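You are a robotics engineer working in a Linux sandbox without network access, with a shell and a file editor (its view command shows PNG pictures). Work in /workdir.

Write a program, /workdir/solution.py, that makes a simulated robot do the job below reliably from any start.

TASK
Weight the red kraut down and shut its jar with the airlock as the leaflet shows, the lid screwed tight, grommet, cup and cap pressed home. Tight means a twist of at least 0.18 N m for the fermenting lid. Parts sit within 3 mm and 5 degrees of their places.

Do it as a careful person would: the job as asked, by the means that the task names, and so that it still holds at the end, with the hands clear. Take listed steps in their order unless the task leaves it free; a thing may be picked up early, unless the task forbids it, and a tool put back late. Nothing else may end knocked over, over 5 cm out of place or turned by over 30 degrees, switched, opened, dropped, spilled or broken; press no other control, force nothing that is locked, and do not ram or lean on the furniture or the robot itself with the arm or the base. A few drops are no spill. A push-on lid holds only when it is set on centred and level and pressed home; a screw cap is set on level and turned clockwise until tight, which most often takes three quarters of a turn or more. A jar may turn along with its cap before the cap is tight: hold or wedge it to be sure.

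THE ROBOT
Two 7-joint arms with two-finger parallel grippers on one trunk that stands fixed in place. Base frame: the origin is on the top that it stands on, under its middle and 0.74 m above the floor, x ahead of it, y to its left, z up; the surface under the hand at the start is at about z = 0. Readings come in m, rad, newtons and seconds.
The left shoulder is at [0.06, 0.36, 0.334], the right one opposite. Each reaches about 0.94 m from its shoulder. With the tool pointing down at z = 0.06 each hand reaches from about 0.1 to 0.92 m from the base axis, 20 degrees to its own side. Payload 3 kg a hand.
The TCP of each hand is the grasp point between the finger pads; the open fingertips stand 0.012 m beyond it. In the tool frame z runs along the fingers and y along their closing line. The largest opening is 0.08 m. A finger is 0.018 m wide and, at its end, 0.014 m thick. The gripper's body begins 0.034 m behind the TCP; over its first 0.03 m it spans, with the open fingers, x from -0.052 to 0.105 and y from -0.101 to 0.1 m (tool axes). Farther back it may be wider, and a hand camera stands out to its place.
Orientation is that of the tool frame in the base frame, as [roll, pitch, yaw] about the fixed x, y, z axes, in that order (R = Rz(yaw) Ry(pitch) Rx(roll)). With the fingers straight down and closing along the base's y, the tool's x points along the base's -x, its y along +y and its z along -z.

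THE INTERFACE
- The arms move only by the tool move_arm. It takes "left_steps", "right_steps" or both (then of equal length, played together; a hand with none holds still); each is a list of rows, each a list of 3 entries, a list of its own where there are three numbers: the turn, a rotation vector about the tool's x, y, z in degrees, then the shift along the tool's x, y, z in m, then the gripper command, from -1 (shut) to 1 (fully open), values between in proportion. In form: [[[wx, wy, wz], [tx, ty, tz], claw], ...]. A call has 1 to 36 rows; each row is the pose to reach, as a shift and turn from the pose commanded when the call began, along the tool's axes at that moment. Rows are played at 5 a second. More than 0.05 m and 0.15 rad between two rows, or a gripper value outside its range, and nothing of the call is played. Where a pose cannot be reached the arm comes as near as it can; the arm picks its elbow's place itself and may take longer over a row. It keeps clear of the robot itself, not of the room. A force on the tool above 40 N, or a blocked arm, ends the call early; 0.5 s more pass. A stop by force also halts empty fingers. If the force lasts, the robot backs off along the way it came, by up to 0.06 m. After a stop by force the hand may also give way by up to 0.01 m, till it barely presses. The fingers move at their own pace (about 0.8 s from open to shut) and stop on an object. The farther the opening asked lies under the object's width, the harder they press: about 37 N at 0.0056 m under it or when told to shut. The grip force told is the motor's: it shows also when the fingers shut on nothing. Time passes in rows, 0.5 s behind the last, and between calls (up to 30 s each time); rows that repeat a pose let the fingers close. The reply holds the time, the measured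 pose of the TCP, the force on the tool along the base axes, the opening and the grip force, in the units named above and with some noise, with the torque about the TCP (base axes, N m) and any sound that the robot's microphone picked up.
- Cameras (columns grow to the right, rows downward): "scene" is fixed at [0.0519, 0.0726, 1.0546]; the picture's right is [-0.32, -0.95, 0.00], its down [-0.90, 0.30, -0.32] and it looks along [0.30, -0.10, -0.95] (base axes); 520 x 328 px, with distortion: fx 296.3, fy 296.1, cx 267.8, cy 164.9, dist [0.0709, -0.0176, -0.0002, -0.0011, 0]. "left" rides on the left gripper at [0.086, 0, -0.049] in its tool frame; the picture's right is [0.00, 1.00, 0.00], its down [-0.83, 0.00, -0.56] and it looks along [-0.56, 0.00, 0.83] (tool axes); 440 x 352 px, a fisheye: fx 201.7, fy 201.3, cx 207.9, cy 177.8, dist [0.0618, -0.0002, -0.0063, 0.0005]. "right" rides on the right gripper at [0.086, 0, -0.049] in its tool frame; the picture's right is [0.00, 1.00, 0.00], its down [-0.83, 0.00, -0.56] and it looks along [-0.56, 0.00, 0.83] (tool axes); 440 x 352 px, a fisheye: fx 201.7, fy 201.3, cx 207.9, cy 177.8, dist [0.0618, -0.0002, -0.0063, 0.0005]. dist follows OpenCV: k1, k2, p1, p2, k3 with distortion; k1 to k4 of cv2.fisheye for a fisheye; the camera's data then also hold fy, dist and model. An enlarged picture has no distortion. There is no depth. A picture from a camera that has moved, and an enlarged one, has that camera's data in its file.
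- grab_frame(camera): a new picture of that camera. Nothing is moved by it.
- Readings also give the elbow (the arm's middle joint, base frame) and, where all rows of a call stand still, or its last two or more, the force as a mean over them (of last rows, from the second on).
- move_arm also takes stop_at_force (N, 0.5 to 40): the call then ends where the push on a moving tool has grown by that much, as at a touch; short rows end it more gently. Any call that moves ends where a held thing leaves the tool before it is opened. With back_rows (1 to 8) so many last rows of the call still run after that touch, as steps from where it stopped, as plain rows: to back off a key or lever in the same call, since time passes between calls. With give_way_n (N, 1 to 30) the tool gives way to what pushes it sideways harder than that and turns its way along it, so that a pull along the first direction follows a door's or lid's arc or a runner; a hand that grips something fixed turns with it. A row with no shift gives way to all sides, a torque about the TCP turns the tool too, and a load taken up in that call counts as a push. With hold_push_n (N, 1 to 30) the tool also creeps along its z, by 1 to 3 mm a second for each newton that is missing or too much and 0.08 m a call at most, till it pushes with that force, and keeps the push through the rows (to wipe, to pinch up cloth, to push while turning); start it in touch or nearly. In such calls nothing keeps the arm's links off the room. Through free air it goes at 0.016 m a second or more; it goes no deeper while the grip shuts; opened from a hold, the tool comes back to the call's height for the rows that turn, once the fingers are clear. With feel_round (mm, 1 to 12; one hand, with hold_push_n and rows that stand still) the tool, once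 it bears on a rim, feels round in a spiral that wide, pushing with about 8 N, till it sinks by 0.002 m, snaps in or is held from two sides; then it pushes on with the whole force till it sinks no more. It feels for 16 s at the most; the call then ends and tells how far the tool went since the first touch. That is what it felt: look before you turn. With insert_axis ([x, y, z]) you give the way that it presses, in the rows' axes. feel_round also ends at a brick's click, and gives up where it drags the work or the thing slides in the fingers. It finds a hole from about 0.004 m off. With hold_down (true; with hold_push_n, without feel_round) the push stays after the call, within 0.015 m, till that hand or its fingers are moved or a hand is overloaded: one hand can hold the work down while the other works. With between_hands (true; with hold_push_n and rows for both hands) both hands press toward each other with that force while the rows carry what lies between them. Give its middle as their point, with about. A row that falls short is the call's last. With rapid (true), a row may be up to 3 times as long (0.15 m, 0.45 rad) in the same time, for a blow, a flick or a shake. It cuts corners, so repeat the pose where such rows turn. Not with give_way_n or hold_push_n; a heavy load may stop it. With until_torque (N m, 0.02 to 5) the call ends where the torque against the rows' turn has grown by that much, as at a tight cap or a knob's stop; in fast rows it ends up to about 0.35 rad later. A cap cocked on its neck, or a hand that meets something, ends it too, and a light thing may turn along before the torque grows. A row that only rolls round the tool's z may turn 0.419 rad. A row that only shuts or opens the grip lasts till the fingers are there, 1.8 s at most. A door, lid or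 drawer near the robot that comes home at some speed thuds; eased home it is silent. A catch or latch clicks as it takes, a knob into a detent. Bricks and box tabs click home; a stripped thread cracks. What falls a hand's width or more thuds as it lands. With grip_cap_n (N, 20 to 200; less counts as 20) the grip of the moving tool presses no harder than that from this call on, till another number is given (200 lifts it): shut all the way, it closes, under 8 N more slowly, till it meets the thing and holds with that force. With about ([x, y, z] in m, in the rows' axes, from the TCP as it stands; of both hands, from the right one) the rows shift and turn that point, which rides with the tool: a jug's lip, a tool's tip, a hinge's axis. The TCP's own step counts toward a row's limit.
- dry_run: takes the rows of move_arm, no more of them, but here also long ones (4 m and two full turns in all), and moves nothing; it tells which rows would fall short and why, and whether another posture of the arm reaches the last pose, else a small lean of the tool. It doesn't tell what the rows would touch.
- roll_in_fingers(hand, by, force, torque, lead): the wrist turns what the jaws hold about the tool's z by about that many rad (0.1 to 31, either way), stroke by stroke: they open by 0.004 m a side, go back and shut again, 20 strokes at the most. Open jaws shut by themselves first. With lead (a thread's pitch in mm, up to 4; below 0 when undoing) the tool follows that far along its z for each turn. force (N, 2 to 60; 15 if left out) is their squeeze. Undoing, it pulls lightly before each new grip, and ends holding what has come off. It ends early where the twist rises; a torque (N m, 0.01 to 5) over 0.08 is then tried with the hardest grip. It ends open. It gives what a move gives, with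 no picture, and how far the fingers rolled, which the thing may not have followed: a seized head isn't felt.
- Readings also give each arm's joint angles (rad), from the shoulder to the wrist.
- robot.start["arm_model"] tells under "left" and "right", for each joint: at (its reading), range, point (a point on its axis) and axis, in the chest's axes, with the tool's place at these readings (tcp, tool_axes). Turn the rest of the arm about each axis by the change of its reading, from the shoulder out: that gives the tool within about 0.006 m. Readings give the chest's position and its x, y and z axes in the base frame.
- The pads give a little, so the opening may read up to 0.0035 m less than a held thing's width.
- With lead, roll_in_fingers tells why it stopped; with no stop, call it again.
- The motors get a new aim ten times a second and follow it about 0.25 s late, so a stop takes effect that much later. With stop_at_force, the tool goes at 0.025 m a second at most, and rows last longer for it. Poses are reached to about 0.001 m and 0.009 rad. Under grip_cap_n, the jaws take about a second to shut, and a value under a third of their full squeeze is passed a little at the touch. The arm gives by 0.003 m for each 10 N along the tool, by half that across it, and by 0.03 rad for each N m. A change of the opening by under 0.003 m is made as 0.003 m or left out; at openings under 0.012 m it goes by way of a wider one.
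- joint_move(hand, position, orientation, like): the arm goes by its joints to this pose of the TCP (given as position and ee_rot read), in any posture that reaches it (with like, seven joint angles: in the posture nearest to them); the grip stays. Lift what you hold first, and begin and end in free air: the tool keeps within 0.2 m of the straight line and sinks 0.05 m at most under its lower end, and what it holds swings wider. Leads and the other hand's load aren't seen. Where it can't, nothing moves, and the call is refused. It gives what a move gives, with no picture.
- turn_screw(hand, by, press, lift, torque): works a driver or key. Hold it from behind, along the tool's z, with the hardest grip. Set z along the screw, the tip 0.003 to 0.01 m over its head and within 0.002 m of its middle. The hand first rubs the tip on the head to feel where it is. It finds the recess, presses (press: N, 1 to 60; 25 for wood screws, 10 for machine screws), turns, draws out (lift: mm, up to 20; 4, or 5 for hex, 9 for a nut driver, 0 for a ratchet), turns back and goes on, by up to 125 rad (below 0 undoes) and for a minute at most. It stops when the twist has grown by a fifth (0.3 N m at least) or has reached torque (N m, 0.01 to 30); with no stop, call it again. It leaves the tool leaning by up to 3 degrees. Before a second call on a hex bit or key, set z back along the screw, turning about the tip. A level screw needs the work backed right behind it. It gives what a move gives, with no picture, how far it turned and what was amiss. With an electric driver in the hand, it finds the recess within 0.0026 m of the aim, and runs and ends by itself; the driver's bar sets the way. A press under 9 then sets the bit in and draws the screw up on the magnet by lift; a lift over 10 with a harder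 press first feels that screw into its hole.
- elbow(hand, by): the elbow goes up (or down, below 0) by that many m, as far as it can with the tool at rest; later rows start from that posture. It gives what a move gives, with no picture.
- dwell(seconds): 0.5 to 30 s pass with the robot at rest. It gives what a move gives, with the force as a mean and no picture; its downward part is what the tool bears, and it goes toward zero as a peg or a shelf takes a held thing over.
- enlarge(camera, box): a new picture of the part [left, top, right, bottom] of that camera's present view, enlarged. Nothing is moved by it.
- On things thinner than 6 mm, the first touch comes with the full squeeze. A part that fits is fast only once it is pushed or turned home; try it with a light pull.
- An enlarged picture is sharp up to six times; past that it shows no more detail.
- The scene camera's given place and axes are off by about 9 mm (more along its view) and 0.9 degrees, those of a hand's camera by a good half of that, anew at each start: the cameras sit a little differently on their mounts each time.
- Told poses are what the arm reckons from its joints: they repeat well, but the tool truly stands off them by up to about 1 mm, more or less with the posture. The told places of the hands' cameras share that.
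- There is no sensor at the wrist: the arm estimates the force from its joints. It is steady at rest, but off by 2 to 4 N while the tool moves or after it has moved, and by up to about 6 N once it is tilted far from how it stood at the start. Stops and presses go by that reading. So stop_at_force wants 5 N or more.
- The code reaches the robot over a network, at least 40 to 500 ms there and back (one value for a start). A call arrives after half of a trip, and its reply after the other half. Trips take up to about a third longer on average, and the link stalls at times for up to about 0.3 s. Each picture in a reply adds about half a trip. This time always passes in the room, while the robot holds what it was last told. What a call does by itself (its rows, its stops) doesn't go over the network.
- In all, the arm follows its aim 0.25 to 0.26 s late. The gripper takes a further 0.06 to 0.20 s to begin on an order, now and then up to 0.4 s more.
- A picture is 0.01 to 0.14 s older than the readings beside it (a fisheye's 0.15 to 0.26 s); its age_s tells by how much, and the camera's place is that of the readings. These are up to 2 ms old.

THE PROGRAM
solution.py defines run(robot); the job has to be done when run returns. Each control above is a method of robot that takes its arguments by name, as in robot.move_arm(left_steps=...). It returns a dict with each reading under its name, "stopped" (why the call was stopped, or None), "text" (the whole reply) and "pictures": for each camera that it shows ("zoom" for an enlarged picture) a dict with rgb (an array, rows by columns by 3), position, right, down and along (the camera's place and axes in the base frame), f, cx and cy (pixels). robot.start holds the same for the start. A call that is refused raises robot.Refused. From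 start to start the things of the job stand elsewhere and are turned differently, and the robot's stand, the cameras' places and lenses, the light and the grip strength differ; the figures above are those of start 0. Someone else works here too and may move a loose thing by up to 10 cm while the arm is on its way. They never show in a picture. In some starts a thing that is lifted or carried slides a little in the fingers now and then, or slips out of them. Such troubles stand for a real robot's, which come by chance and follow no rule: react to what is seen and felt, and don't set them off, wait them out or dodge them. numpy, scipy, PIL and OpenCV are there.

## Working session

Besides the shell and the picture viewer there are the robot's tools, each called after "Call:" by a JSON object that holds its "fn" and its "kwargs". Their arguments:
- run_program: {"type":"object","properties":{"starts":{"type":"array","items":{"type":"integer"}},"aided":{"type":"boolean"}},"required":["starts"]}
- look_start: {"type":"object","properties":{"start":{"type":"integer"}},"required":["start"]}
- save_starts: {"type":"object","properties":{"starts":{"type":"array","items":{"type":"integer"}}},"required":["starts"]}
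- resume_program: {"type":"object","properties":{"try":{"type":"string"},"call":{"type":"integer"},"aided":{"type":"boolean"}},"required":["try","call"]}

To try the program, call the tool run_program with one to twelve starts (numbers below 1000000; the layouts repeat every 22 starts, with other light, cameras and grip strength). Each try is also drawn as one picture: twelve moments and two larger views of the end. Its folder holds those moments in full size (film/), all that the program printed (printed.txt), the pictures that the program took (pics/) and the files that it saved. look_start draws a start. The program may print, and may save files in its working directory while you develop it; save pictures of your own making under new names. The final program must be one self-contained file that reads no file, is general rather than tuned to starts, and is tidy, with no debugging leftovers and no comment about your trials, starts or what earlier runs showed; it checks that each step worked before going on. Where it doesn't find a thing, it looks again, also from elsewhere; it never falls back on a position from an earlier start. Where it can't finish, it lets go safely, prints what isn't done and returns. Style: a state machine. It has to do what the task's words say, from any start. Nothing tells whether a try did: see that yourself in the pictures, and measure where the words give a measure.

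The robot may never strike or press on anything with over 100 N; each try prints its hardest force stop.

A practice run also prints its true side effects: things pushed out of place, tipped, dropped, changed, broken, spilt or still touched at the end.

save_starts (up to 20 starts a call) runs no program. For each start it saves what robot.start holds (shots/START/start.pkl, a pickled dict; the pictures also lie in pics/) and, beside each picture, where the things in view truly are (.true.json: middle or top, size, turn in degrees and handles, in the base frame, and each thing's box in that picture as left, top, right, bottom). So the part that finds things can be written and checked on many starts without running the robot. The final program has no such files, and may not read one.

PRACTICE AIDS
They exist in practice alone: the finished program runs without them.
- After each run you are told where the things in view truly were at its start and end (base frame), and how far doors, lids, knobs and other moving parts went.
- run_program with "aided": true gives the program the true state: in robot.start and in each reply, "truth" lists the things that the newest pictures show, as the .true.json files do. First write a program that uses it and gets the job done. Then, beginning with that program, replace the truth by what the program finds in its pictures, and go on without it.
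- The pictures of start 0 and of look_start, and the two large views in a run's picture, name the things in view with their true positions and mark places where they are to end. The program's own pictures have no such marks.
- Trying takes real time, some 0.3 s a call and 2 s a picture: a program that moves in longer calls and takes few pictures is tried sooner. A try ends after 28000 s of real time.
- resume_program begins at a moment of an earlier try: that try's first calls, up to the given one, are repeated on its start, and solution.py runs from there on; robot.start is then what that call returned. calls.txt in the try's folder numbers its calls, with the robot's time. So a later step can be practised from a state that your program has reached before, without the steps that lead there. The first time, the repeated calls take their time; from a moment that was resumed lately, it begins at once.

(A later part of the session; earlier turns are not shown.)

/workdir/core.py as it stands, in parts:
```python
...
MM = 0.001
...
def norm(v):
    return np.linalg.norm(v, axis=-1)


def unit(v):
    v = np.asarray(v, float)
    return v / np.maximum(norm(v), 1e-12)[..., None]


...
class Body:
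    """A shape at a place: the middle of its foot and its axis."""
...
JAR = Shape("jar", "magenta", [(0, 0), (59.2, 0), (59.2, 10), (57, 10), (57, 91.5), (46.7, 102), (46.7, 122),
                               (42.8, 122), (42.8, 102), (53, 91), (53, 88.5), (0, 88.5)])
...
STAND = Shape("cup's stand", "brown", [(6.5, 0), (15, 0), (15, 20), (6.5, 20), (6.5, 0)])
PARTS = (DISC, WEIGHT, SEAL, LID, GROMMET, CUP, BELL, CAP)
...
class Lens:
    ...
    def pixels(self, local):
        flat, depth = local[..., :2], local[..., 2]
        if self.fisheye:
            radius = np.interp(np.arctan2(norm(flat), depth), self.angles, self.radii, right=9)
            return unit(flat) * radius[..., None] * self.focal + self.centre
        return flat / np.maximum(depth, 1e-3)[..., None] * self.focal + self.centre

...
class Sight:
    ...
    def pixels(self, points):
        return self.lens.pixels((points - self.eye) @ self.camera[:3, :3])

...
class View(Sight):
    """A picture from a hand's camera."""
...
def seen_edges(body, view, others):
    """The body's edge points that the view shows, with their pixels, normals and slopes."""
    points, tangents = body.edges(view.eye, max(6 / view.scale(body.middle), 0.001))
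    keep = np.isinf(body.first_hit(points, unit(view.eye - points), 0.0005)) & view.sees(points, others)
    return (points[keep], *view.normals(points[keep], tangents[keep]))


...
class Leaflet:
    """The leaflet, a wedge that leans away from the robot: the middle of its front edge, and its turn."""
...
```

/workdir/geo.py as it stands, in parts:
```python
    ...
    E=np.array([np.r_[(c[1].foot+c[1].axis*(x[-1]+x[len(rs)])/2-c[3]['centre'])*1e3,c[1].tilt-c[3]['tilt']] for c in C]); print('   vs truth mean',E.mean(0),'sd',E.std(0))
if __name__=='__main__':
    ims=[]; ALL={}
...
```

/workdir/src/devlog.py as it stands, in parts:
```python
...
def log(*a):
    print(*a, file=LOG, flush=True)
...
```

View /workdir/runs/016_start18/film.png

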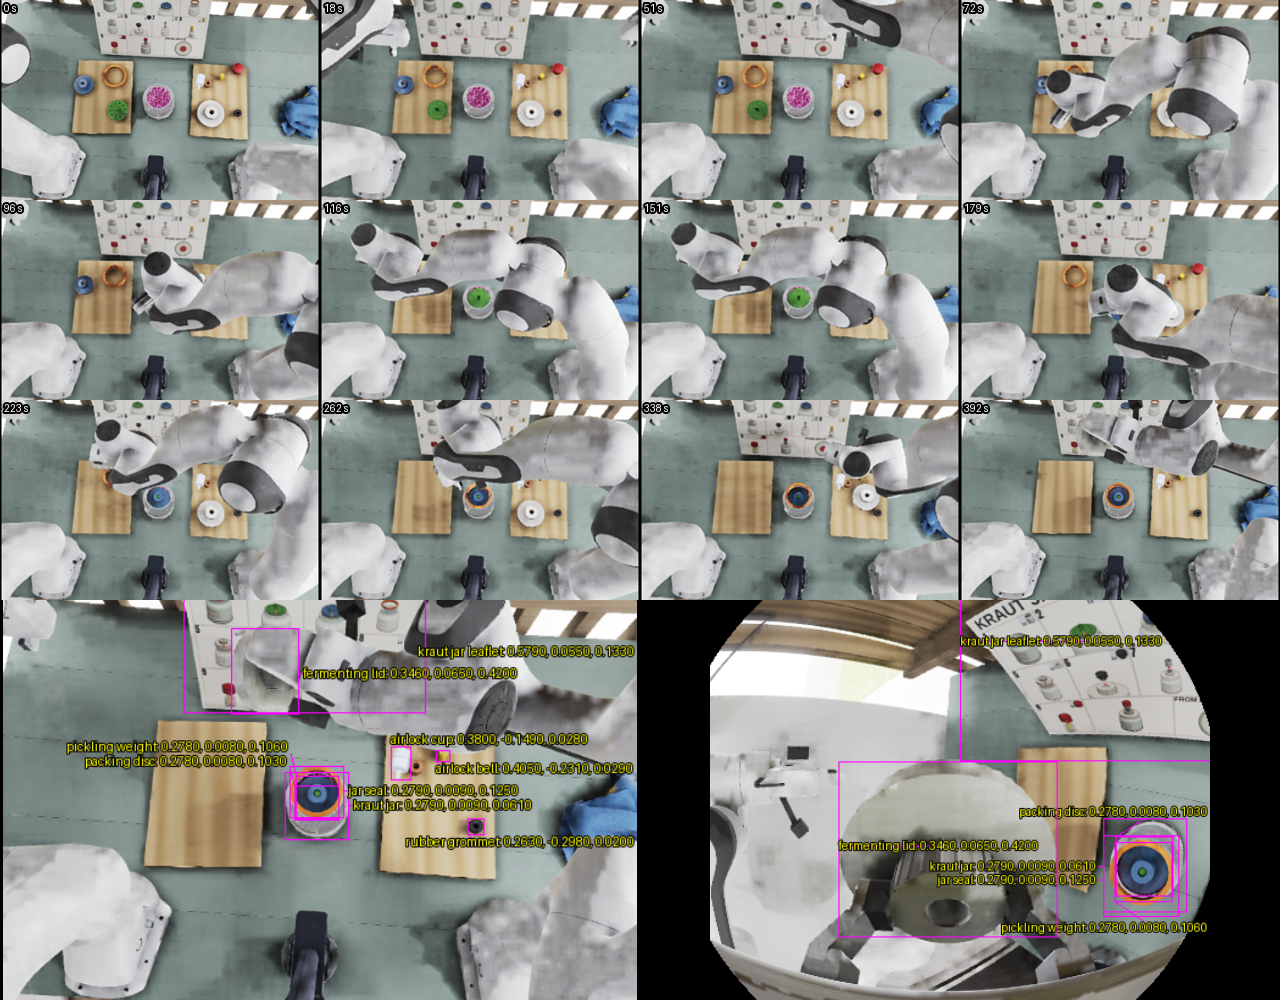

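```bash
cd /workdir && ./lg 016_start1 "== set_on lid" 400 330 | grep -v REFUSED | grep -v "^==.*\(note\|recover\|examine\)" | sed -n 24,100p
```

```text
 #293 t437 r join -> [309.3 63.5 196.3] F[ 0.2 -1.7 0.3] Tz0.12 w45.9 g35 
 #294 t439 r join -> [244.8 116.7 307.2] F[ 0.5 -0.1 -0.2] Tz0.17 w45.9 g35 
 #295 t441 r join -> [ 272.4 -104.4 219.3] F[ 0.6 0. -1. ] Tz0.02 w45.9 g35 
 #297 t443 r move 1r [ 0. -0. -0.] c0 -> [ 272.4 -104.3 219.3] F[ 0.5 0.3 -0.8] Tz0.01 w45.9 g35 
 F45 measure jar v[62] foot [272.7 -40.6 1.5] tilt 0.1 moved [ 0.2 -0.5 1.5] 0.1deg q0.96 o0.16 err [0.7 0.5 1.5] tilt 0 
 #301 t446 r move 3r [0. 0. 0.1] [69.1 0.2 28.9] c0 -> [272.2 -39.7 181.2] F[ 0.8 -0.8 -0.9] Tz0.11 w45.9 g35 
 F46 measure lid v[63] foot [272.4 -40.9 143. ] tilt 0.3 moved [ 0. -0.2 0.1] 0.3deg q0.86 o0.55 err [0.3 0.2 1. ] tilt 0 
 F47 measure jar v[62, 64] foot [272.5 -39.7 -0.1] tilt 0.1 moved [-0.2 0.9 -0.1] 0.1deg q0.52 o0.00 err [ 0.5 1.3 -0.1] tilt 0 
 #305 t450 r move 1r [-0. 0.3 0. ] [ 1.9 -0.2 7.9] c0 -> [272.3 -39.2 173.4] F[0.9 0.1 0.8] Tz0.14 w45.9 g35 
 #307 t452 r move 1r [ 0.3 0.2 -0.1] c0 -> [272.3 -39.1 173.3] F[0.6 0. 0.4] Tz0.10 w45.9 g35 
 #309 t456 r move 11r [ 3.7 -0.1 30.5] c0 stop_at_force=7 -> [272.6 -38.9 154.7] F[ 1.8 -0.7 1.9] Tz-0.01 w45.9 g35 TOUCH r9
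 above seat 8.9 off [ 0.3 -0. ] tilt 0.2 lean 7
 #310 t458 r move 3r [0 0 0] c55 grip_cap_n=200 -> [272.6 -38.9 154.6] F[ 1.7 -0.2 1.4] Tz0.00 w55.1 g0 
 #311 t459 r move 4r [ 0. 0. -25.] c55 -> [272.4 -35.5 179.5] F[ 0. 0.2 -1.3] Tz0.05 w55.1 g0 
 #312 t461 r move 4r [ -7.8 -0.1 -59.5] c55 -> [272.5 -35.2 239.7] F[ 1.2 0.1 -1.3] Tz0.06 w55.1 g0 
 #313 t463 r move 3r [0 0 0] c80 -> [272.4 -35.1 239.4] F[ 1.3 -0.2 -1. ] Tz0.05 w79.9 g0 
== fasten lid cpu67 
 #314 t466 r join -> [327.9 -40.1 190.4] F[-0.3 -0.3 0.2] Tz0.02 w79.9 g0 
 #315 t468 r join -> [442.2 -57.8 207.3] F[ 0.8 -0.1 -0.4] Tz0.04 w79.9 g0 
 #316 t471 r join -> [309.3 -37.9 211.8] F[ 1. -0.5 -0.6] Tz0.07 w79.9 g0 
 #319 t476 r join -> [293.5 -41. 211.8] F[ 0.7 -0.3 0.2] Tz0.18 w79.9 g0 
 #320 t479 r join -> [278.1 -43.3 219.8] F[ 0.6 -0.3 0.3] Tz0.03 w79.9 g0 
 F48 measure lid v[65, 66] foot [272.8 -40.6 115.8] tilt 0.0 moved [ 0. -0.8 -0.6] 0.2deg q0.82 o0.89 err [0.8 0.4 0.8] tilt 0 
 #323 t482 r join -> [272.8 -40.7 203. ] F[ 1. -0.9 0.4] Tz0.09 w79.9 g0 
 #325 t484 r move 1r [-0. -0. 0.] c80 -> [272.8 -40.7 203.3] F[ 1. -1.1 0.4] Tz0.09 w79.9 g0 
 #326 t485 r move 3r [0 0 0] c55 -> [272.8 -40.7 203.2] F[ 0.9 -0.8 0.6] Tz0.08 w55.1 g0 
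 #327 t488 r move 10r [ 0. 0. 50.] c55 stop_at_force=10 -> [273. -40.1 152.9] F[ 0.1 -0.4 1. ] Tz0.14 w55.1 g0 
 #329 t490 r move 1r [-0.1 0.4 0.2] c55 stop_at_force=10 -> [273. -40.1 153. ] F[-0.1 -0.5 0.8] Tz0.14 w55.1 g0 
 #331 t493 r move 1r [-0.1 0.4 0.2] c55 stop_at_force=10 -> [272.1 -41.3 152. ] F[1.1 1.3 0.1] Tz0.11 w55.1 g0 
 #333 t512 r roll by=12 force=25 torque=0.25 lead=3 -> [272.3 -40.3 150.2] F[ 1.4 -0.8 -1.6] Tz0.10 w71.7 g0 fingers rolled: 2.583 | strokes: 3 | stopped: the twist at the wrist rose to the torque asked for
 #334 t514 r move 3r [0 0 0] c55 -> [272.3 -40.3 150.2] F[ 1.2 -0.9 -1.8] Tz0.09 w54.7 g0 
 #335 t516 r move 4r [ -0.2 0.2 -60. ] c55 -> [272. -40.4 210.4] F[ 0.2 0. -1.1] Tz0.02 w54.7 g0 
 #336 t518 r move 3r [0 0 0] c80 -> [272. -40.5 210.1] F[ 0.4 0.1 -0.9] Tz0.02 w79.6 g0 
== check lid cpu68 
 #337 t520 r join -> [308.3 -48.2 211.2] F[-0.9 1.1 -0.1] Tz0.15 w79.6 g0 
 #340 t525 r join -> [293. -47. 212.4] F[ 0.8 0.7 -0.1] Tz-0.03 w79.6 g0 
 #341 t528 r join -> [279.4 -42.1 219.3] F[ 1.7 -0.5 -0.3] Tz0.09 w79.6 g0 
 F49 measure lid v[67, 68] foot [272.8 -40.5 114.2] tilt 0.1 moved [-0. 0.1 -1.5] 0.1deg q0.80 o0.89 err [0.8 0.6 1.2] tilt 0 
== find grommet cpu69 
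 truth jar:[272. -41. 61.]t0y98.0 packing disc:[271. -41. 103.]t0y-30.0 weight:[271. -41. 106.]t0y165.0 seal:[272. -41. 124.]t0y-129.0 lid:[272. -41. 133.]t0y-111.0
 #344 t534 r join -> [ 345.1 -167. 190.1] F[-0.7 0.9 -0.8] Tz0.10 w79.6 g0 
 #345 t536 r join -> [ 352.4 -301.4 164. ] F[ 0.1 0.9 -0.6] Tz0.01 w79.6 g0 
 F50 identify grommet v[69] foot [ 332.1 -310.3 6.4] tilt 9.2 moved [ 4.4 0.6 -8.6] 9.2deg q0.84 o0.58 err [ 2.5 -0.1 -3.7] tilt 0 margin 44
 #348 t541 r join -> [ 371.7 -319.6 88.2] F[-1.2 1.5 0.3] Tz0.11 w79.6 g0 
 F51 identify grommet v[70, 69] foot [ 329.8 -310. 9.9] tilt 3.9 moved [-0.7 0. 3.6] 3.9deg q0.79 o0.74 err [ 1.2 0. -0.1] tilt 0 margin 152
 F52 identify cup v[69, 71] foot [ 454. -284.7 27.3] tilt 92.8 moved [ 23. -29.7 35.3] 92.8deg q0.87 o0.90 err [ 2.2 0.8 -1.3] tilt 90 margin 384
 F53 identify cap v[69, 71] foot [ 428.2 -324.2 9.7] tilt 1.2 moved [ 0.2 -0.2 -3.3] 1.2deg q0.94 o0.90 err [ 1. -0.3 -1.3] tilt 0 margin 117
== pick grommet cpu73 
 #352 t553 r join -> [ 498.8 -315.6 102.3] F[ 0. -1.8 0.4] Tz0.08 w79.6 g0 
 #353 t556 r join -> [ 331. -316.6 104.4] F[ 0.8 0.6 -0.3] Tz0.08 w79.6 g0 
 #355 t558 r move 1r [0. 0. 0.] c80 -> [ 331.1 -316.3 104.3] F[0.7 0.7 0. ] Tz0.08 w79.6 g0 
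 #356 t559 r move 3r [0 0 0] c35 -> [ 331.2 -316.3 104.3] F[0.9 0.8 0. ] Tz0.08 w35.0 g0 
 F54 measure grommet v[72] foot [ 328.6 -309.6 10.3] tilt 0.8 moved [-1.3 0.4 0.4] 3.1deg q0.87 o0.89 err [0.4 0.3 0.3] tilt 0 
 #359 t562 r move 2r [-1.6 -2.7 0.2] [ 1.3 -1. 39.6] c35 -> [ 331.1 -312.1 64.5] F[-0.3 0.8 0.2] Tz0.12 w35.0 g0 
 #361 t566 r move 6r [-0. 0. 30.] c35 stop_at_force=8 -> [ 328.7 -309.8 34.7] F[ 0. -0.6 1. ] Tz0.03 w35.0 g0 
 #362 t568 r move 3r [0 0 0] c0 grip_cap_n=20 -> [ 328.7 -309.8 35. ] F[ 0.1 -0.5 0.8] Tz0.03 w19.7 g17 
 #363 t570 l move 3r [0 0 0] c80 -> [359.7 420. 419.8] F[-0.5 0.3 -1.5] Tz-0.02 w79.6 g0 
 #364 t571 r move 3r [0 0 0] c35 grip_cap_n=200 -> [ 328.7 -309.8 34.9] F[-0.2 -0.4 1. ] Tz0.03 w34.7 g0 
 #365 t573 r move 4r [ -7.8 -0.7 -59.5] c35 -> [ 328.1 -310.5 94.8] F[ 0.1 0.3 -0.7] Tz0.05 w34.7 g0 
 #366 t575 r move 3r [0 0 0] c80 -> [ 328.2 -310.4 94.5] F[-0.1 0.1 -0.7] Tz0.05 w79.9 g0 
== find grommet cpu78 
 truth jar:[272. -41. 61.]t0y98.0 packing disc:[271. -41. 103.]t0y-30.0 weight:[271. -41. 106.]t0y165.0 seal:[272. -41. 124.]t0y-129.0 lid:[272. -41. 133.]t0y-111.0
 #367 t578 r join -> [ 501.2 -292.3 142. ] F[ 0.2 -0.1 -1. ] Tz0.00 w79.9 g0 
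 #368 t581 r join -> [ 352.3 -301.3 165. ] F[ 1.4 0.3 -0.2] Tz0.10 w79.9 g0 
 F55 identify grommet v[73] foot [ 333.6 -308.9 2.5] tilt 9.7 moved [ 3.2 -1.2 -12.5] 9.7deg q0.85 o0.60 err [ 3.9 0.3 -7.6] tilt 0 margin 121
 #371 t586 r join -> [ 374.6 -307.5 83.8] F[-0.2 1.5 -0.7] Tz0.20 w79.9 g0 
 F56 identify grommet v[74, 73] foot [ 330. -309.5 9.9] tilt 2.5 moved [-1.9 -0.8 7.5] 2.5deg q0.75 o0.74 err [ 1.6 -0.4 -0.1] tilt 0 margin 133
== pick grommet cpu81 
 #375 t596 r join -> [ 481.5 -280. 97.4] F[-0.5 2. 0.2] Tz0.04 w79.9 g0 
 #376 t599 r join -> [ 325.4 -308.8 101.3] F[ 2.2 -0.7 -0.3] Tz0.02 w79.9 g0 
 #378 t600 r move 1r [ 0. -0. -0.] c80 -> [ 325.7 -308.9 101.2] F[ 2.1 -0.6 -0.4] Tz0.02 w79.9 g0 
 #379 t602 r move 3r [0 0 0] c35 -> [ 325.7 -308.9 101.2] F[ 2.1 -0.8 -0.4] Tz0.01 w35.4 g0 
 F57 measure grommet v[76] foot [ 328.5 -309.3 10.2] tilt 0.3 moved [-1.5 0.1 0.3] 2.2deg q0.92 o0.80 err [ 0.5 -0.3 0.2] tilt 0 
 #382 t605 r move 2r [ 1. -2. -0.] [ 0.5 0.3 39.7] c35 -> [ 328. -308.9 61.4] F[ 0.4 1. -1.1] Tz-0.07 w35.4 g0 
 #384 t608 r move 6r [ 0. 0. 30.] c35 stop_at_force=8 -> [ 328.3 -309.7 31.7] F[ 1.3 -0.2 1.2] Tz0.00 w35.4 g0 
 #385 t610 r move 3r [0 0 0] c0 grip_cap_n=20 -> [ 328.4 -309.7 31.8] F[ 1.3 -0.3 1. ] Tz0.00 w20.1 g16 
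 #386 t612 l move 3r [0 0 0] c80 -> [359.7 420. 419.8] F[ 0. 0.1 -1. ] Tz-0.05 w79.6 g0 
```

```bash
cd /workdir && ./lg 016_start18 "== pick weight" 14 230;  ./lg 016_start18 "== pick seal" 12 230; ./lg 016_start18 "== pick lid" 14 230; grep -h REFUSED runs/016*/log.txt | sed 's/.*moved//' | awk -F'] ' '{print $1}' | uniq -c; grep -h "arm can" runs/016*/log.txt | sed 's/.*as the arm can//' | cut -c1-300
```

```text
== pick weight cpu22 
 #93 t125 r join -> [333.7 308.5 104.9] F[0.9 0.1 0.7] Tz-0.02 w80.0 g0 
 #95 t126 r move 1r [ 0.1 0. -0. ] c80 -> [333.8 308.3 104.9] F[0.9 0.2 0.6] Tz-0.03 w80.0 g0 
 #96 t127 r move 3r [0 0 0] c41 -> [333.8 308.3 104.9] F[0.8 0.1 0.7] Tz-0.02 w40.9 g0 
 F12 measure weight v[22] foot [334. 308.4 9.7] tilt 0.0 moved [ 0.2 -0. 0. ] 0.1deg q0.94 o0.91 err [ 0. -0.6 -0.3] tilt 0 
 #99 t129 r move 2r [ 0.1 0.1 -0. ] [ 0.1 0.1 40. ] c41 -> [334. 308.5 65.4] F[-0.3 0.4 0.1] Tz-0.07 w40.9 g0 
 #101 t132 r move 6r [-0. 0. 30.] c41 stop_at_force=8 -> [334. 308.3 35.2] F[1.2 0.6 0.2] Tz-0.06 w40.9 g0 
 #102 t134 r move 3r [0 0 0] c0 grip_cap_n=40 -> [334. 308.2 35. ] F[1.3 1.1 0.3] Tz-0.05 w33.0 g38 
 #103 t135 r move 5r [ 0. 0. -20.] c0 -> [334.5 307.8 54.6] F[-1.1 1.1 -1.6] Tz-0.13 w33.0 g38 
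 #104 t137 r move 8r [ 0.1 0.1 -112.7] c0 -> [333.7 308.4 137.7] F[ 1.7 -0.4 -0.1] Tz-0.06 w0.0 g22 stopped in row 6 (right hand): the held thing left the tool; the commanded pose is now the measured one
== examine weight cpu28 
== note weight cpu28 it slipped out
== recover weight cpu28 
 #105 t138 l move 3r [0 0 0] c80 -> [360.4 419.1 420.1] F[-0.8 2.1 0.1] Tz0.01 w79.6 g0 
== pick seal cpu41 
 #162 t222 r join -> [380.6 150.3 95.4] F[1.1 0.2 0.8] Tz-0.10 w79.6 g0 
 #164 t223 r move 1r [ 0. 0. -0.] c80 -> [380.5 150.4 95.1] F[0.9 0.3 0.8] Tz-0.08 w79.6 g0 
 #165 t224 r move 3r [0 0 0] c15 -> [380.5 150.4 95.1] F[1. 0.2 0.6] Tz-0.07 w14.9 g0 
 F23 measure seal v[37] foot [380.2 193.1 9.6] tilt 0.1 moved [-0.1 -0. -0.3] 0.1deg q0.90 o0.80 err [-0.8 -0.9 -0.1] tilt 0 
 #168 t227 r move 2r [ 0.1 -0.1 -0. ] [-0. 0.1 40.3] c15 -> [380. 150.2 54.6] F[ 0.6 -0.7 0.8] Tz-0.08 w14.9 g0 
 #170 t230 r move 6r [-0. -0. 30.] c15 stop_at_force=8 -> [379.9 150.7 24.5] F[-0.4 -1. 0.5] Tz0.04 w14.9 g0 
 #171 t231 r move 3r [0 0 0] c0 grip_cap_n=20 -> [380.1 149.9 24.5] F[ 0.1 -0.7 1.5] Tz-0.10 w7.8 g28 
 #172 t233 r move 4r [ -0. 0. -20.] c0 -> [379.8 150. 44.3] F[ 1.9 0.1 -0.3] Tz-0.15 w7.8 g28 
 #173 t235 r move 8r [ -0.2 0.1 -112.7] c0 -> [379.8 149.8 157.4] F[ 0.7 0.4 -0.3] Tz-0.29 w7.8 g28 
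== examine seal cpu49 
 F24 measure seal v[38] foot [379.7 192.8 142. ] tilt 0.2 moved [-0.2 -0.2 -0.4] 0.2deg q0.81 o0.91 err [-0.2 -0.2 -0.8] tilt 0 
== pick lid cpu58 
 #211 t297 r join -> [ 410.1 -137.6 127.9] F[ 0.8 -1. -1.6] Tz-0.05 w79.6 g0 
 #212 t300 r join -> [ 256. -204. 118.1] F[ 3.4 0.8 -1.1] Tz-0.09 w79.6 g0 
 #214 t301 r move 1r [-0. 0. 0.] c80 -> [ 256. -204. 118.] F[ 3.5 1. -0.9] Tz-0.10 w79.6 g0 
 #215 t302 r move 3r [0 0 0] c55 -> [ 256. -204. 118.] F[ 3.6 1.1 -0.9] Tz-0.10 w54.6 g0 
 F35 measure lid v[48] foot [ 252.7 -194.3 10.5] tilt 0.1 moved [-0.3 -0. 0.1] 0.2deg q0.84 o0.97 err [-0.3 -0.4 0.5] tilt 0 
 #218 t305 r move 2r [-0.2 -0.1 0. ] [-0. 0. 39.9] c55 -> [ 254.1 -198.8 78.1] F[0.1 0.8 0.5] Tz0.01 w54.6 g0 
 #220 t308 r move 6r [ 0. 0. 30.] c55 stop_at_force=8 -> [ 252.9 -194.2 47.9] F[ 0.6 -0.7 0.9] Tz0.00 w54.6 g0 
 #221 t309 r move 3r [0 0 0] c0 grip_cap_n=35 -> [ 252.7 -194.3 47.9] F[ 0.8 -0.6 0.9] Tz0.01 w0.0 g28 
== note lid cpu66 the fingers did not close on it
== recover lid cpu66 
 #222 t310 l move 3r [0 0 0] c80 -> [360.4 419.1 420.1] F[-0.5 2.4 0.1] Tz-0.03 w79.6 g0 
 #223 t312 r move 3r [0 0 0] c55 grip_cap_n=200 -> [ 253.1 -194.7 48.8] F[ 1.1 -1.4 0.9] Tz-0.05 w55.2 g0 
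 #224 t313 r move 4r [ -8.4 0. -59.4] c55 -> [ 252.7 -194.9 108.5] F[ 1.3 -1.2 -1.4] Tz-0.06 w55.2 g0 
      4  [0.22, -0.45, 0.32, 2.81, -2.27, -0.2, -0.29
      4  [-0.07, -0.64, 0.54, 2.71, -2.28, -0.48, -0.22
      6  [0.21, -0.59, 0.4, 2.52, -2.79, -0.57, 0.35
     12  [0.35, -0.56, 0.36, 2.61, -2.02, -0.19, -0.61
      1  [0.9, 0.75, 0.37, 1.44, -0.3, 1.01, -1.8
      9  [2.75, 0.09, -2.54, 2.59, -2.83, -0.57, -1.26
      3  [2.15, -0.15, -1.73, 2.58, -2.06, -0.43, -1.81
      4  [1.55, -0.19, -1.03, 2.44, -2.46, -0.52, -1.28
     15  [1.65, -0.33, -0.97, 2.33, -2.85, -0.57, -0.8
      1  [1.24, -0.38, -0.51, 2.43, -1.92, -0.2, -0.32
      4  [1.21, -0.37, -0.48, 2.43, -1.92, -0.22, -0.31
: row 3 (row 3: the arm would meet the other arm; short by 0.012 m and 0.0 rad)
: row 9 (row 9: the arm would meet the other arm; short by 0.013 m and 0.0 rad)
: row 8 (row 8: joint 5, 6 at its end (1 is at the shoulder); short by 0.015 m and 0.0 rad)
: row 3 (row 3: the arm would meet the other arm; short by 0.014 m and 0.0 rad)
: row 8 (row 8: joint 5, 6 at its end (1 is at the shoulder); short by 0.006 m and 0.0 rad)
: row 1 (row 1: joint 1, 5, 6 at its end (1 is at the shoulder); short by 0.011 m and 0.0 rad)
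: row 1 (row 1: joint 1, 5, 6 at its end (1 is at the shoulder); short by 0.012 m and 0.0 rad)
: row 5 (row 5: joint 5, 6 at its end (1 is at the shoulder); short by 0.013 m and 0.0 rad)
```

```bash
cd /workdir && ./lg 016_start18 "== note lid" 16 230 | tail -9; cat > show.py <<'E'
"""show.py run [cols scale] items...: items vN (view N raw) or FN (fit N drawn on its views) -> v/m.png"""
import sys,pickle,numpy as np,cv2
sys.path.insert(0,'/workdir')
from core import *
SH={s.name:s for s in (JAR,STAND,*PARTS)}
def load(run): return pickle.load(open(f'/workdir/runs/{run}/log.pkl','rb'))
def view(L,i):
    st,side,(pic,*rest),n,truth=L['store'][i]; pic=dict(pic); pic['rgb']=cv2.imdecode(pic['rgb'],1)
    v=View(pic,*rest); v.raw=pic['rgb']; v.label=f'v{i} {st} #{n}'; v.truth=truth; return v
def body(p):
    if p[0]=='leaflet':
        l=Leaflet(0,0,0); l.frame=p[1]; return l
    return Body(SH[p[0]],p[1],p[2])
def draw(v,bodies=(),others=(),size=500):
    k=size/max(v.raw.shape[:2]); im=cv2.resize(v.raw,None,fx=k,fy=k,interpolation=cv2.INTER_CUBIC)
    for b,c in zip(bodies,[(0,255,0),(255,0,255),(0,255,255)]*3):
        for p in seen_edges(b,v,others)[1]: cv2.circle(im,tuple(np.rint((p+.5)*k*4-2).astype(int)),3,c,-1,cv2.LINE_AA,2)
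    cv2.putText(im,v.label,(3,14),0,.45,(255,255,0),1,cv2.LINE_AA)
    out=np.zeros((size,size,3),np.uint8); out[:im.shape[0],:im.shape[1]]=im; return out
def sheet(ims,cols=3,path='/workdir/v/m.png'):
    ims=list(ims)
    while len(ims)%cols: ims.append(0*ims[0])
    cv2.imwrite(path,np.vstack([np.hstack(ims[i:i+cols]) for i in range(0,len(ims),cols)])[...,::-1])
if __name__=='__main__':
    a=sys.argv[1:]; cols,size=3,500; ims=[]
    while a:
        x=a.pop(0)
        if x[0]=='c': cols=int(x[1:])
        elif x[0]=='s': size=int(x[1:])
        elif x[0]=='v': ims.append(draw(view(L,int(x[1:])),size=size))
        elif x[0]=='F':
            kind,st,vs,start,res,others=L['fits'][int(x[1:])]
            for i in vs: ims.append(draw(view(L,i),[body(res or start)],[body(o) for o in others],size))
        else: L=load(x)
    sheet(ims,cols)
E
python3 show.py 016_start1 s480 v38 v48 v49 v65 v67 v72
```

```text
 truth jar:[279. 9. 61.]t0y-114.0 packing disc:[278. 8. 103.]t0y-169.0 weight:[278. 8. 106.]t0y-40.0 seal:[279. 9. 125.]t0y-23.0
 #226 t319 r join -> [ 402.2 -118.4 170. ] F[ 0.2 -0.2 -1.1] Tz0.02 w80.0 g0 
 #227 t322 r join -> [ 267.1 -179.2 187.4] F[ 1.9 0.6 -1.4] Tz-0.10 w80.0 g0 
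 F36 identify lid v[49] foot [ 322.8 -251.6 11.1] tilt 0.4 moved [-0.9 0.7 6.1] 0.4deg q0.87 o0.88 err [-1.3 0.4 1.1] tilt 0 margin 457
 #230 t326 r join -> [ 332.3 -213.4 115.8] F[-0.1 0.4 -0.5] Tz-0.04 w80.0 g0 
 F37 identify lid v[50, 49] foot [ 323. -251.9 10.4] tilt 0.0 moved [ 0.3 -0.3 -0.6] 0.0deg q0.91 o0.93 err [-1. 0.1 0.4] tilt 0 margin 936
 F38 identify cap v[49, 51] foot [ 447.4 -299.6 7.4] tilt 0.9 moved [ 1.4 0.4 -5.6] 0.9deg q0.95 o0.89 err [ 0.3 -0.7 -3.6] tilt 0 margin 117
== pick lid cpu71 
 #234 t338 r join -> [ 433.5 -171.2 127.4] F[ 0. -1.8 -0.8] Tz0.01 w80.0 g0 
```

View /workdir/v/m.png

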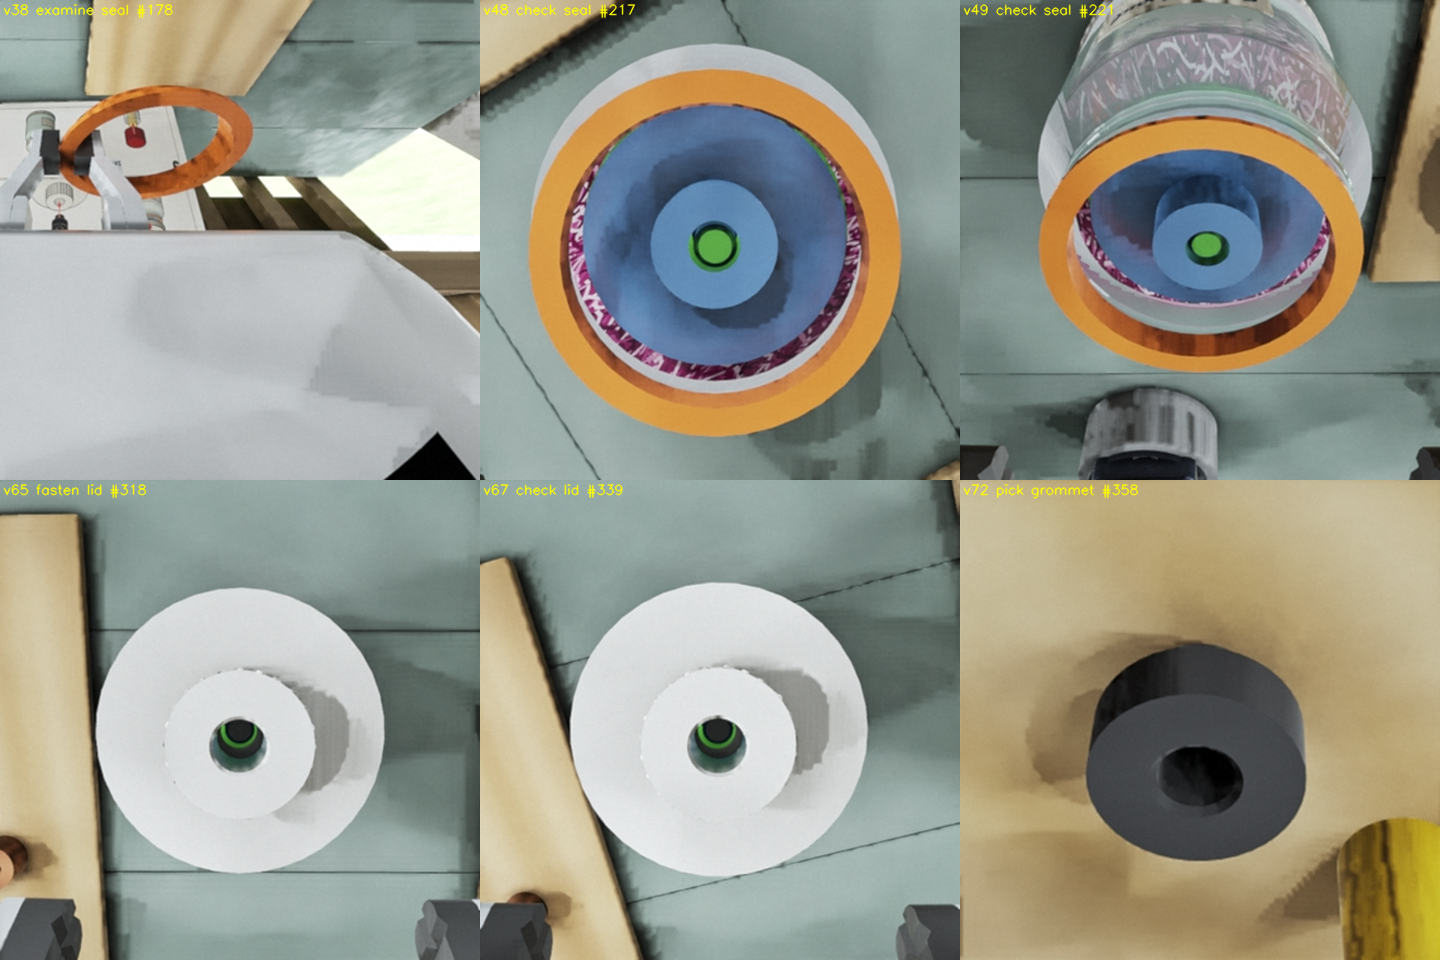

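```bash
cd /workdir && cat > /tmp/s1.py <<'E'
from show import *
ims=[]
for run in ('016_start1','016_start18'):
    L=load(run)
    for k,f in enumerate(L['fits']):
        if f[1]=='check seal':
            b=body(f[4])
            for i in f[2]:
                v=view(L,i); e=v.eye-b.foot; el=np.degrees(np.arctan2(e[2],norm(e[:2]))); print(run,i,el,v.raw.shape)
                if el<70:
                    d=unit(e*[1,1,0]); c=v.pixels((b.foot+d*0.046)[None])[0]; h=60
                    k=5; M=np.array([[k,0,-k*(c[0]-70)],[0,k,-k*(c[1]-50)]]); im=cv2.warpAffine(v.raw,M,(700,500),flags=cv2.INTER_CUBIC)
                    for r,z,col in ((46.9,130.5,(0,255,0)),(46.9,128,(255,0,255)),(46.9,122,(0,255,255))):
                        a=np.arctan2(d[1],d[0])+np.linspace(-.5,0,12); p=v.pixels(np.c_[b.foot[0]+r*MM*np.cos(a),b.foot[1]+r*MM*np.sin(a),0*a+b.foot[2]+(z-120)*MM])
                        for q in p@M[:,:2].T+M[:,2]: cv2.circle(im,tuple(np.rint(q).astype(int)),2,col,-1)
                    ims.append(im)
sheet(ims,2)
E
PYTHONPATH=. python3 /tmp/s1.py
```

```text
Traceback (most recent call last):
  File "/tmp/s1.py", line 1, in <module>
    from show import *
  File "/workdir/show.py", line 2, in <module>
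    import sys,pickle,numpy as np,cv2
ModuleNotFoundError: No module named 'cv2'
```

View /workdir/v/m.png

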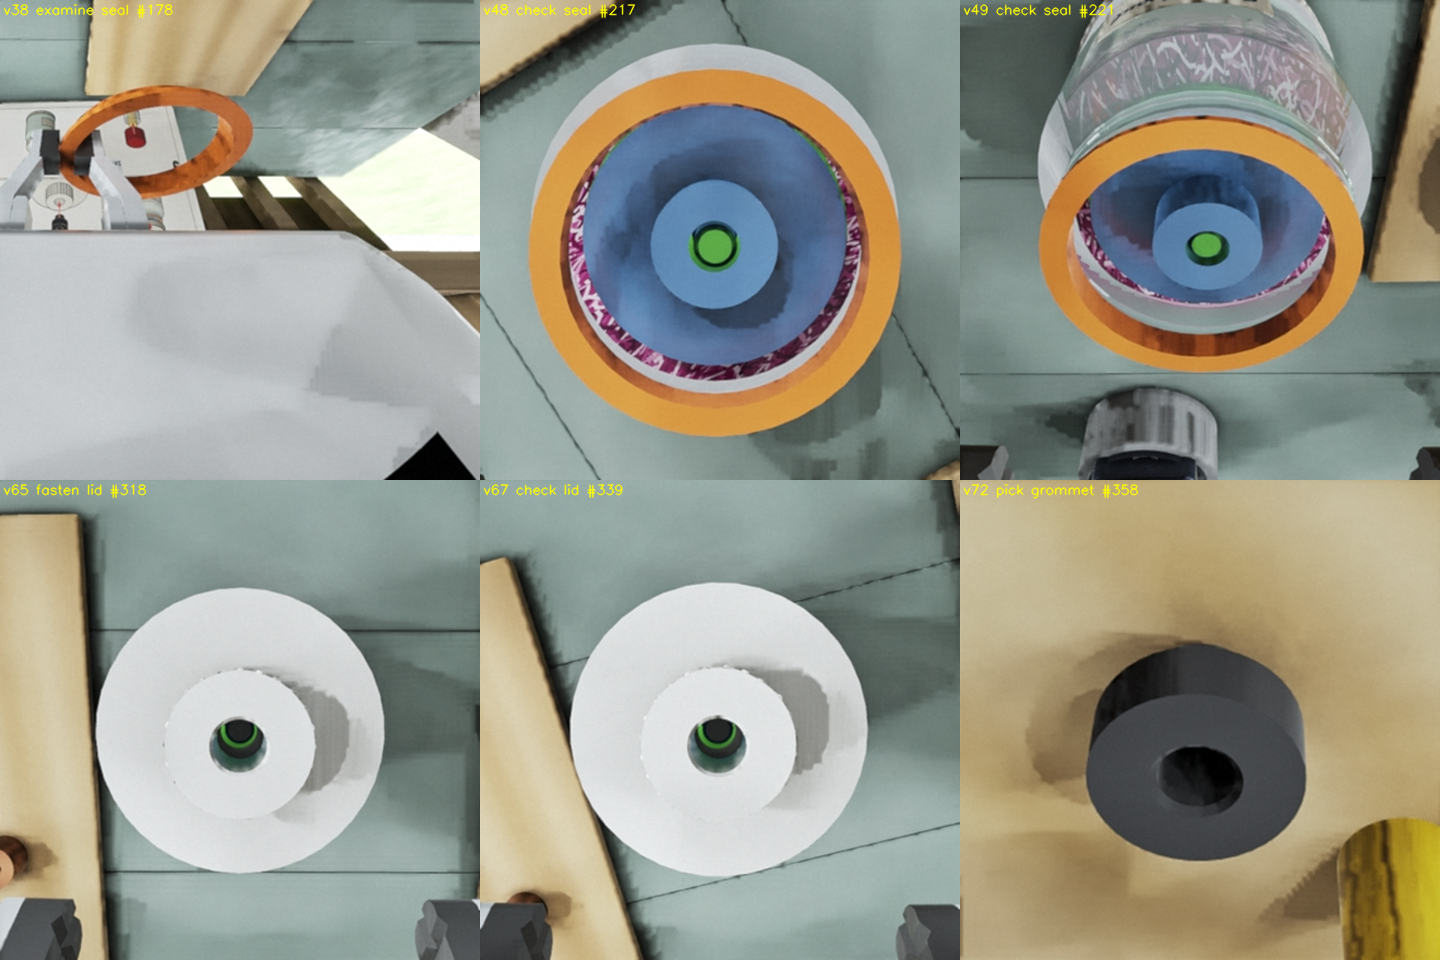

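```bash
cd /workdir && sed -i '1i import sys; sys.path.insert(0,"/workdir")' /tmp/s1.py && python3 /tmp/s1.py
```

```text
016_start1 48 80.72568642222049 (440, 440, 3)
016_start1 49 52.01618374074261 (440, 440, 3)
016_start18 43 81.11724599624725 (440, 440, 3)
016_start18 44 52.046777757339854 (440, 440, 3)
```

View /workdir/v/m.png

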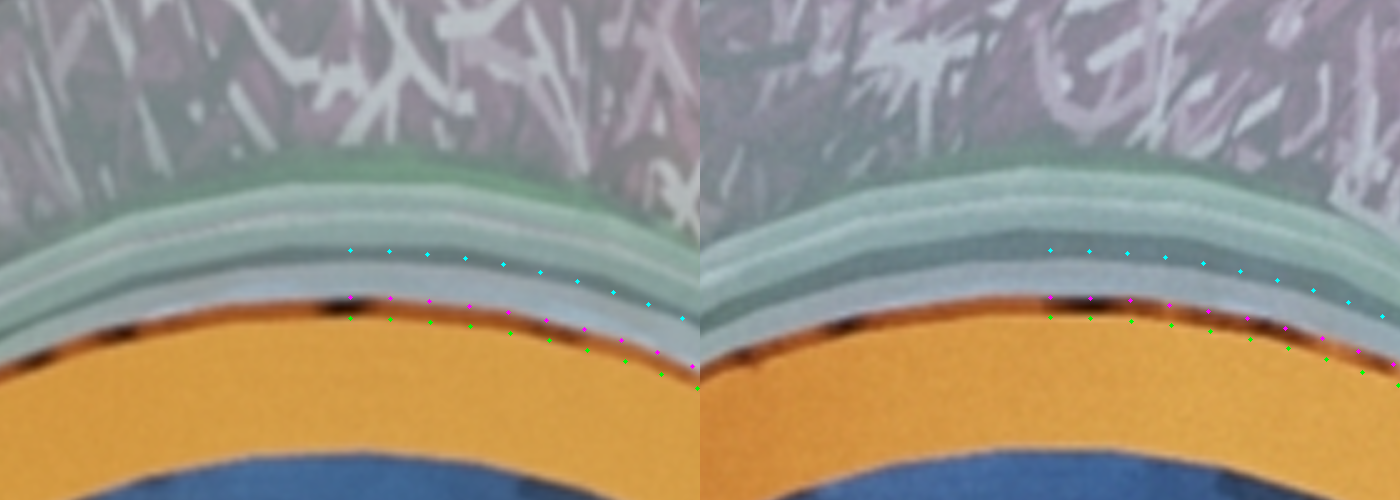

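```bash
cd /workdir && for r in 002_start2 003_start0 004_start0 005_start0 006_start0 007_start0; do echo $r $(ls runs/$r/pics/*.png | wc -l) $(ls runs/$r/pics/*.png | xargs -n1 basename | head -14 | tr '\n' ' ') $(ls runs/$r | tr '\n' ' '); done; cat mont.py
```

```text
002_start2 3 000_left.png 000_right.png 000_scene.png pics
003_start0 4 000_left.png 000_right.png 000_scene.png 002_scene.png calls.txt film film.png pics printed.txt solution.py
004_start0 12 000_left.png 000_right.png 000_scene.png 002_zoom.png 005_right.png 006_zoom.png 007_zoom.png 008_zoom.png 009_zoom.png 010_zoom.png 011_zoom.png 012_zoom.png calls.txt film film.png pics printed.txt solution.py
005_start0 17 000_left.png 000_right.png 000_scene.png 004_zoom.png 007_zoom.png 010_zoom.png 012_zoom.png 014_zoom.png 018_zoom.png 020_zoom.png 024_zoom.png 027_zoom.png 030_zoom.png 033_zoom.png calls.txt film film.png log.pkl pics printed.txt solution.py
006_start0 4 000_left.png 000_right.png 000_scene.png 005_zoom.png calls.txt film film.png pics printed.txt solution.py
007_start0 13 000_left.png 000_right.png 000_scene.png 005_zoom.png 006_zoom.png 008_zoom.png 009_zoom.png 012_zoom.png 013_zoom.png 015_zoom.png 018_zoom.png 019_zoom.png 021_zoom.png calls.txt film film.png log.pkl pics printed.txt solution.py
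import sys,cv2,numpy as np
# mont.py out cols scale files...
out=sys.argv[1]; cols=int(sys.argv[2]); sc=float(sys.argv[3]); fs=sys.argv[4:]
ims=[]
for f in fs:
    im=cv2.imread(f); im=cv2.resize(im,None,fx=sc,fy=sc,interpolation=cv2.INTER_CUBIC if sc>1 else cv2.INTER_AREA)
    cv2.putText(im,'/'.join(f.split('/')[-3::2])[-28:] if f.count('/')>2 else f[-28:],(2,12),cv2.FONT_HERSHEY_SIMPLEX,0.42,(0,0,255),1)
    ims.append(im)
h=max(i.shape[0] for i in ims); w=max(i.shape[1] for i in ims)
rows=(len(ims)+cols-1)//cols
M=np.zeros((rows*h,cols*w,3),np.uint8)
for k,i in enumerate(ims):
    M[k//cols*h:k//cols*h+i.shape[0],k%cols*w:k%cols*w+i.shape[1]]=i
cv2.imwrite(out,M)xargs: basename: terminated by signal 13
```

```bash
cd /workdir && python3 mont.py v/m.png 3 1 runs/004_start0/pics/00[6-9]_zoom.png runs/004_start0/pics/01[01]_zoom.png
```

```text
(no output)
```

View /workdir/v/m.png

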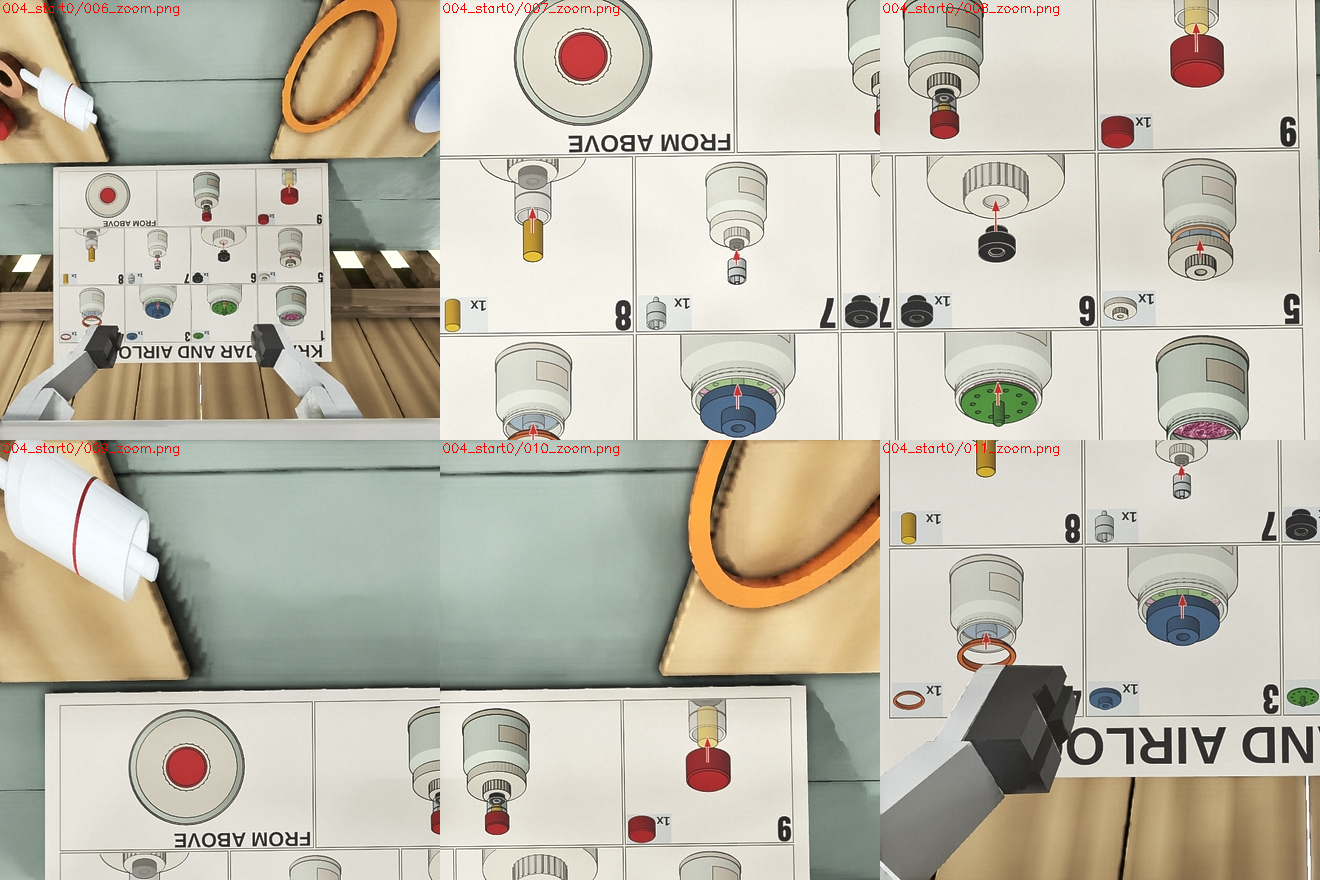

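```bash
cd /workdir && python3 - <<'E'
import cv2,numpy as np
a=cv2.imread('runs/004_start0/pics/008_zoom.png'); b=cv2.imread('runs/004_start0/pics/011_zoom.png')
def c(im,x,y,h=70): return cv2.resize(im[max(y-h,0):y+h,max(x-h,0):x+h][::-1,::-1],(420,420),interpolation=cv2.INTER_CUBIC)
cv2.imwrite('v/m.png',np.hstack([c(b,106,175),c(a,320,222),c(a,66,75)]))
E
./lg 016_start18 "== set_on seal" 22 200 | tail -14
```

```text
 #188 t248 r move 6r [ 0.1 0.2 15. ] c0 stop_at_force=7 -> [315.8 -13. 134. ] F[ 0.8 -1.2 1.7] Tz-0.08 w7.6 g28 TOUCH r6
 above seat 4.6 off [-0.2 0.2] tilt 0.1 lean 1
 #189 t249 r move 3r [0 0 0] c15 grip_cap_n=200 -> [315.8 -13. 134. ] F[ 1.4 -0.4 0.8] Tz-0.07 w14.7 g0 
 #190 t251 r move 4r [ 0. 0. -25.] c15 -> [316.6 -13.2 159.4] F[ 0.9 0.9 -0.4] Tz-0.12 w14.7 g0 
 #191 t252 r move 4r [ -0.4 -0.8 -60. ] c15 -> [316. -13.5 219.3] F[ 0.6 -1. -0.7] Tz-0.17 w14.7 g0 
 #192 t254 r move 3r [0 0 0] c80 -> [316.1 -13.4 219.1] F[ 0.8 -1. -0.7] Tz-0.15 w79.6 g0 
== check seal cpu49 
 #193 t256 r join -> [314. -2.4 215.3] F[0.2 0.8 0.6] Tz-0.11 w79.6 g0 
 #194 t258 r join -> [311.6 7.6 213.1] F[2.1 0.1 0.4] Tz0.01 w79.6 g0 
 #195 t260 r join -> [308.9 16.7 212.2] F[ 1.5 -0.1 0.2] Tz-0.14 w79.6 g0 
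 #196 t262 r join -> [306.1 24.5 212. ] F[ 2.5 -0.2 -1. ] Tz-0.18 w79.6 g0 
 #199 t266 r join -> [298.7 18.4 212.8] F[ 1.2 0.2 -0.4] Tz-0.05 w79.6 g0 
 #200 t269 r join -> [294.4 7.5 215.9] F[2.7 0.9 0. ] Tz-0.08 w79.6 g0 
 F28 measure seal v[43, 44] foot [278.9 8.5 119.7] tilt 0.3 moved [0.3 0.5 1.1] 0.3deg q0.92 o0.88 err [-0.1 -0.5 -0. ] tilt 0 
```

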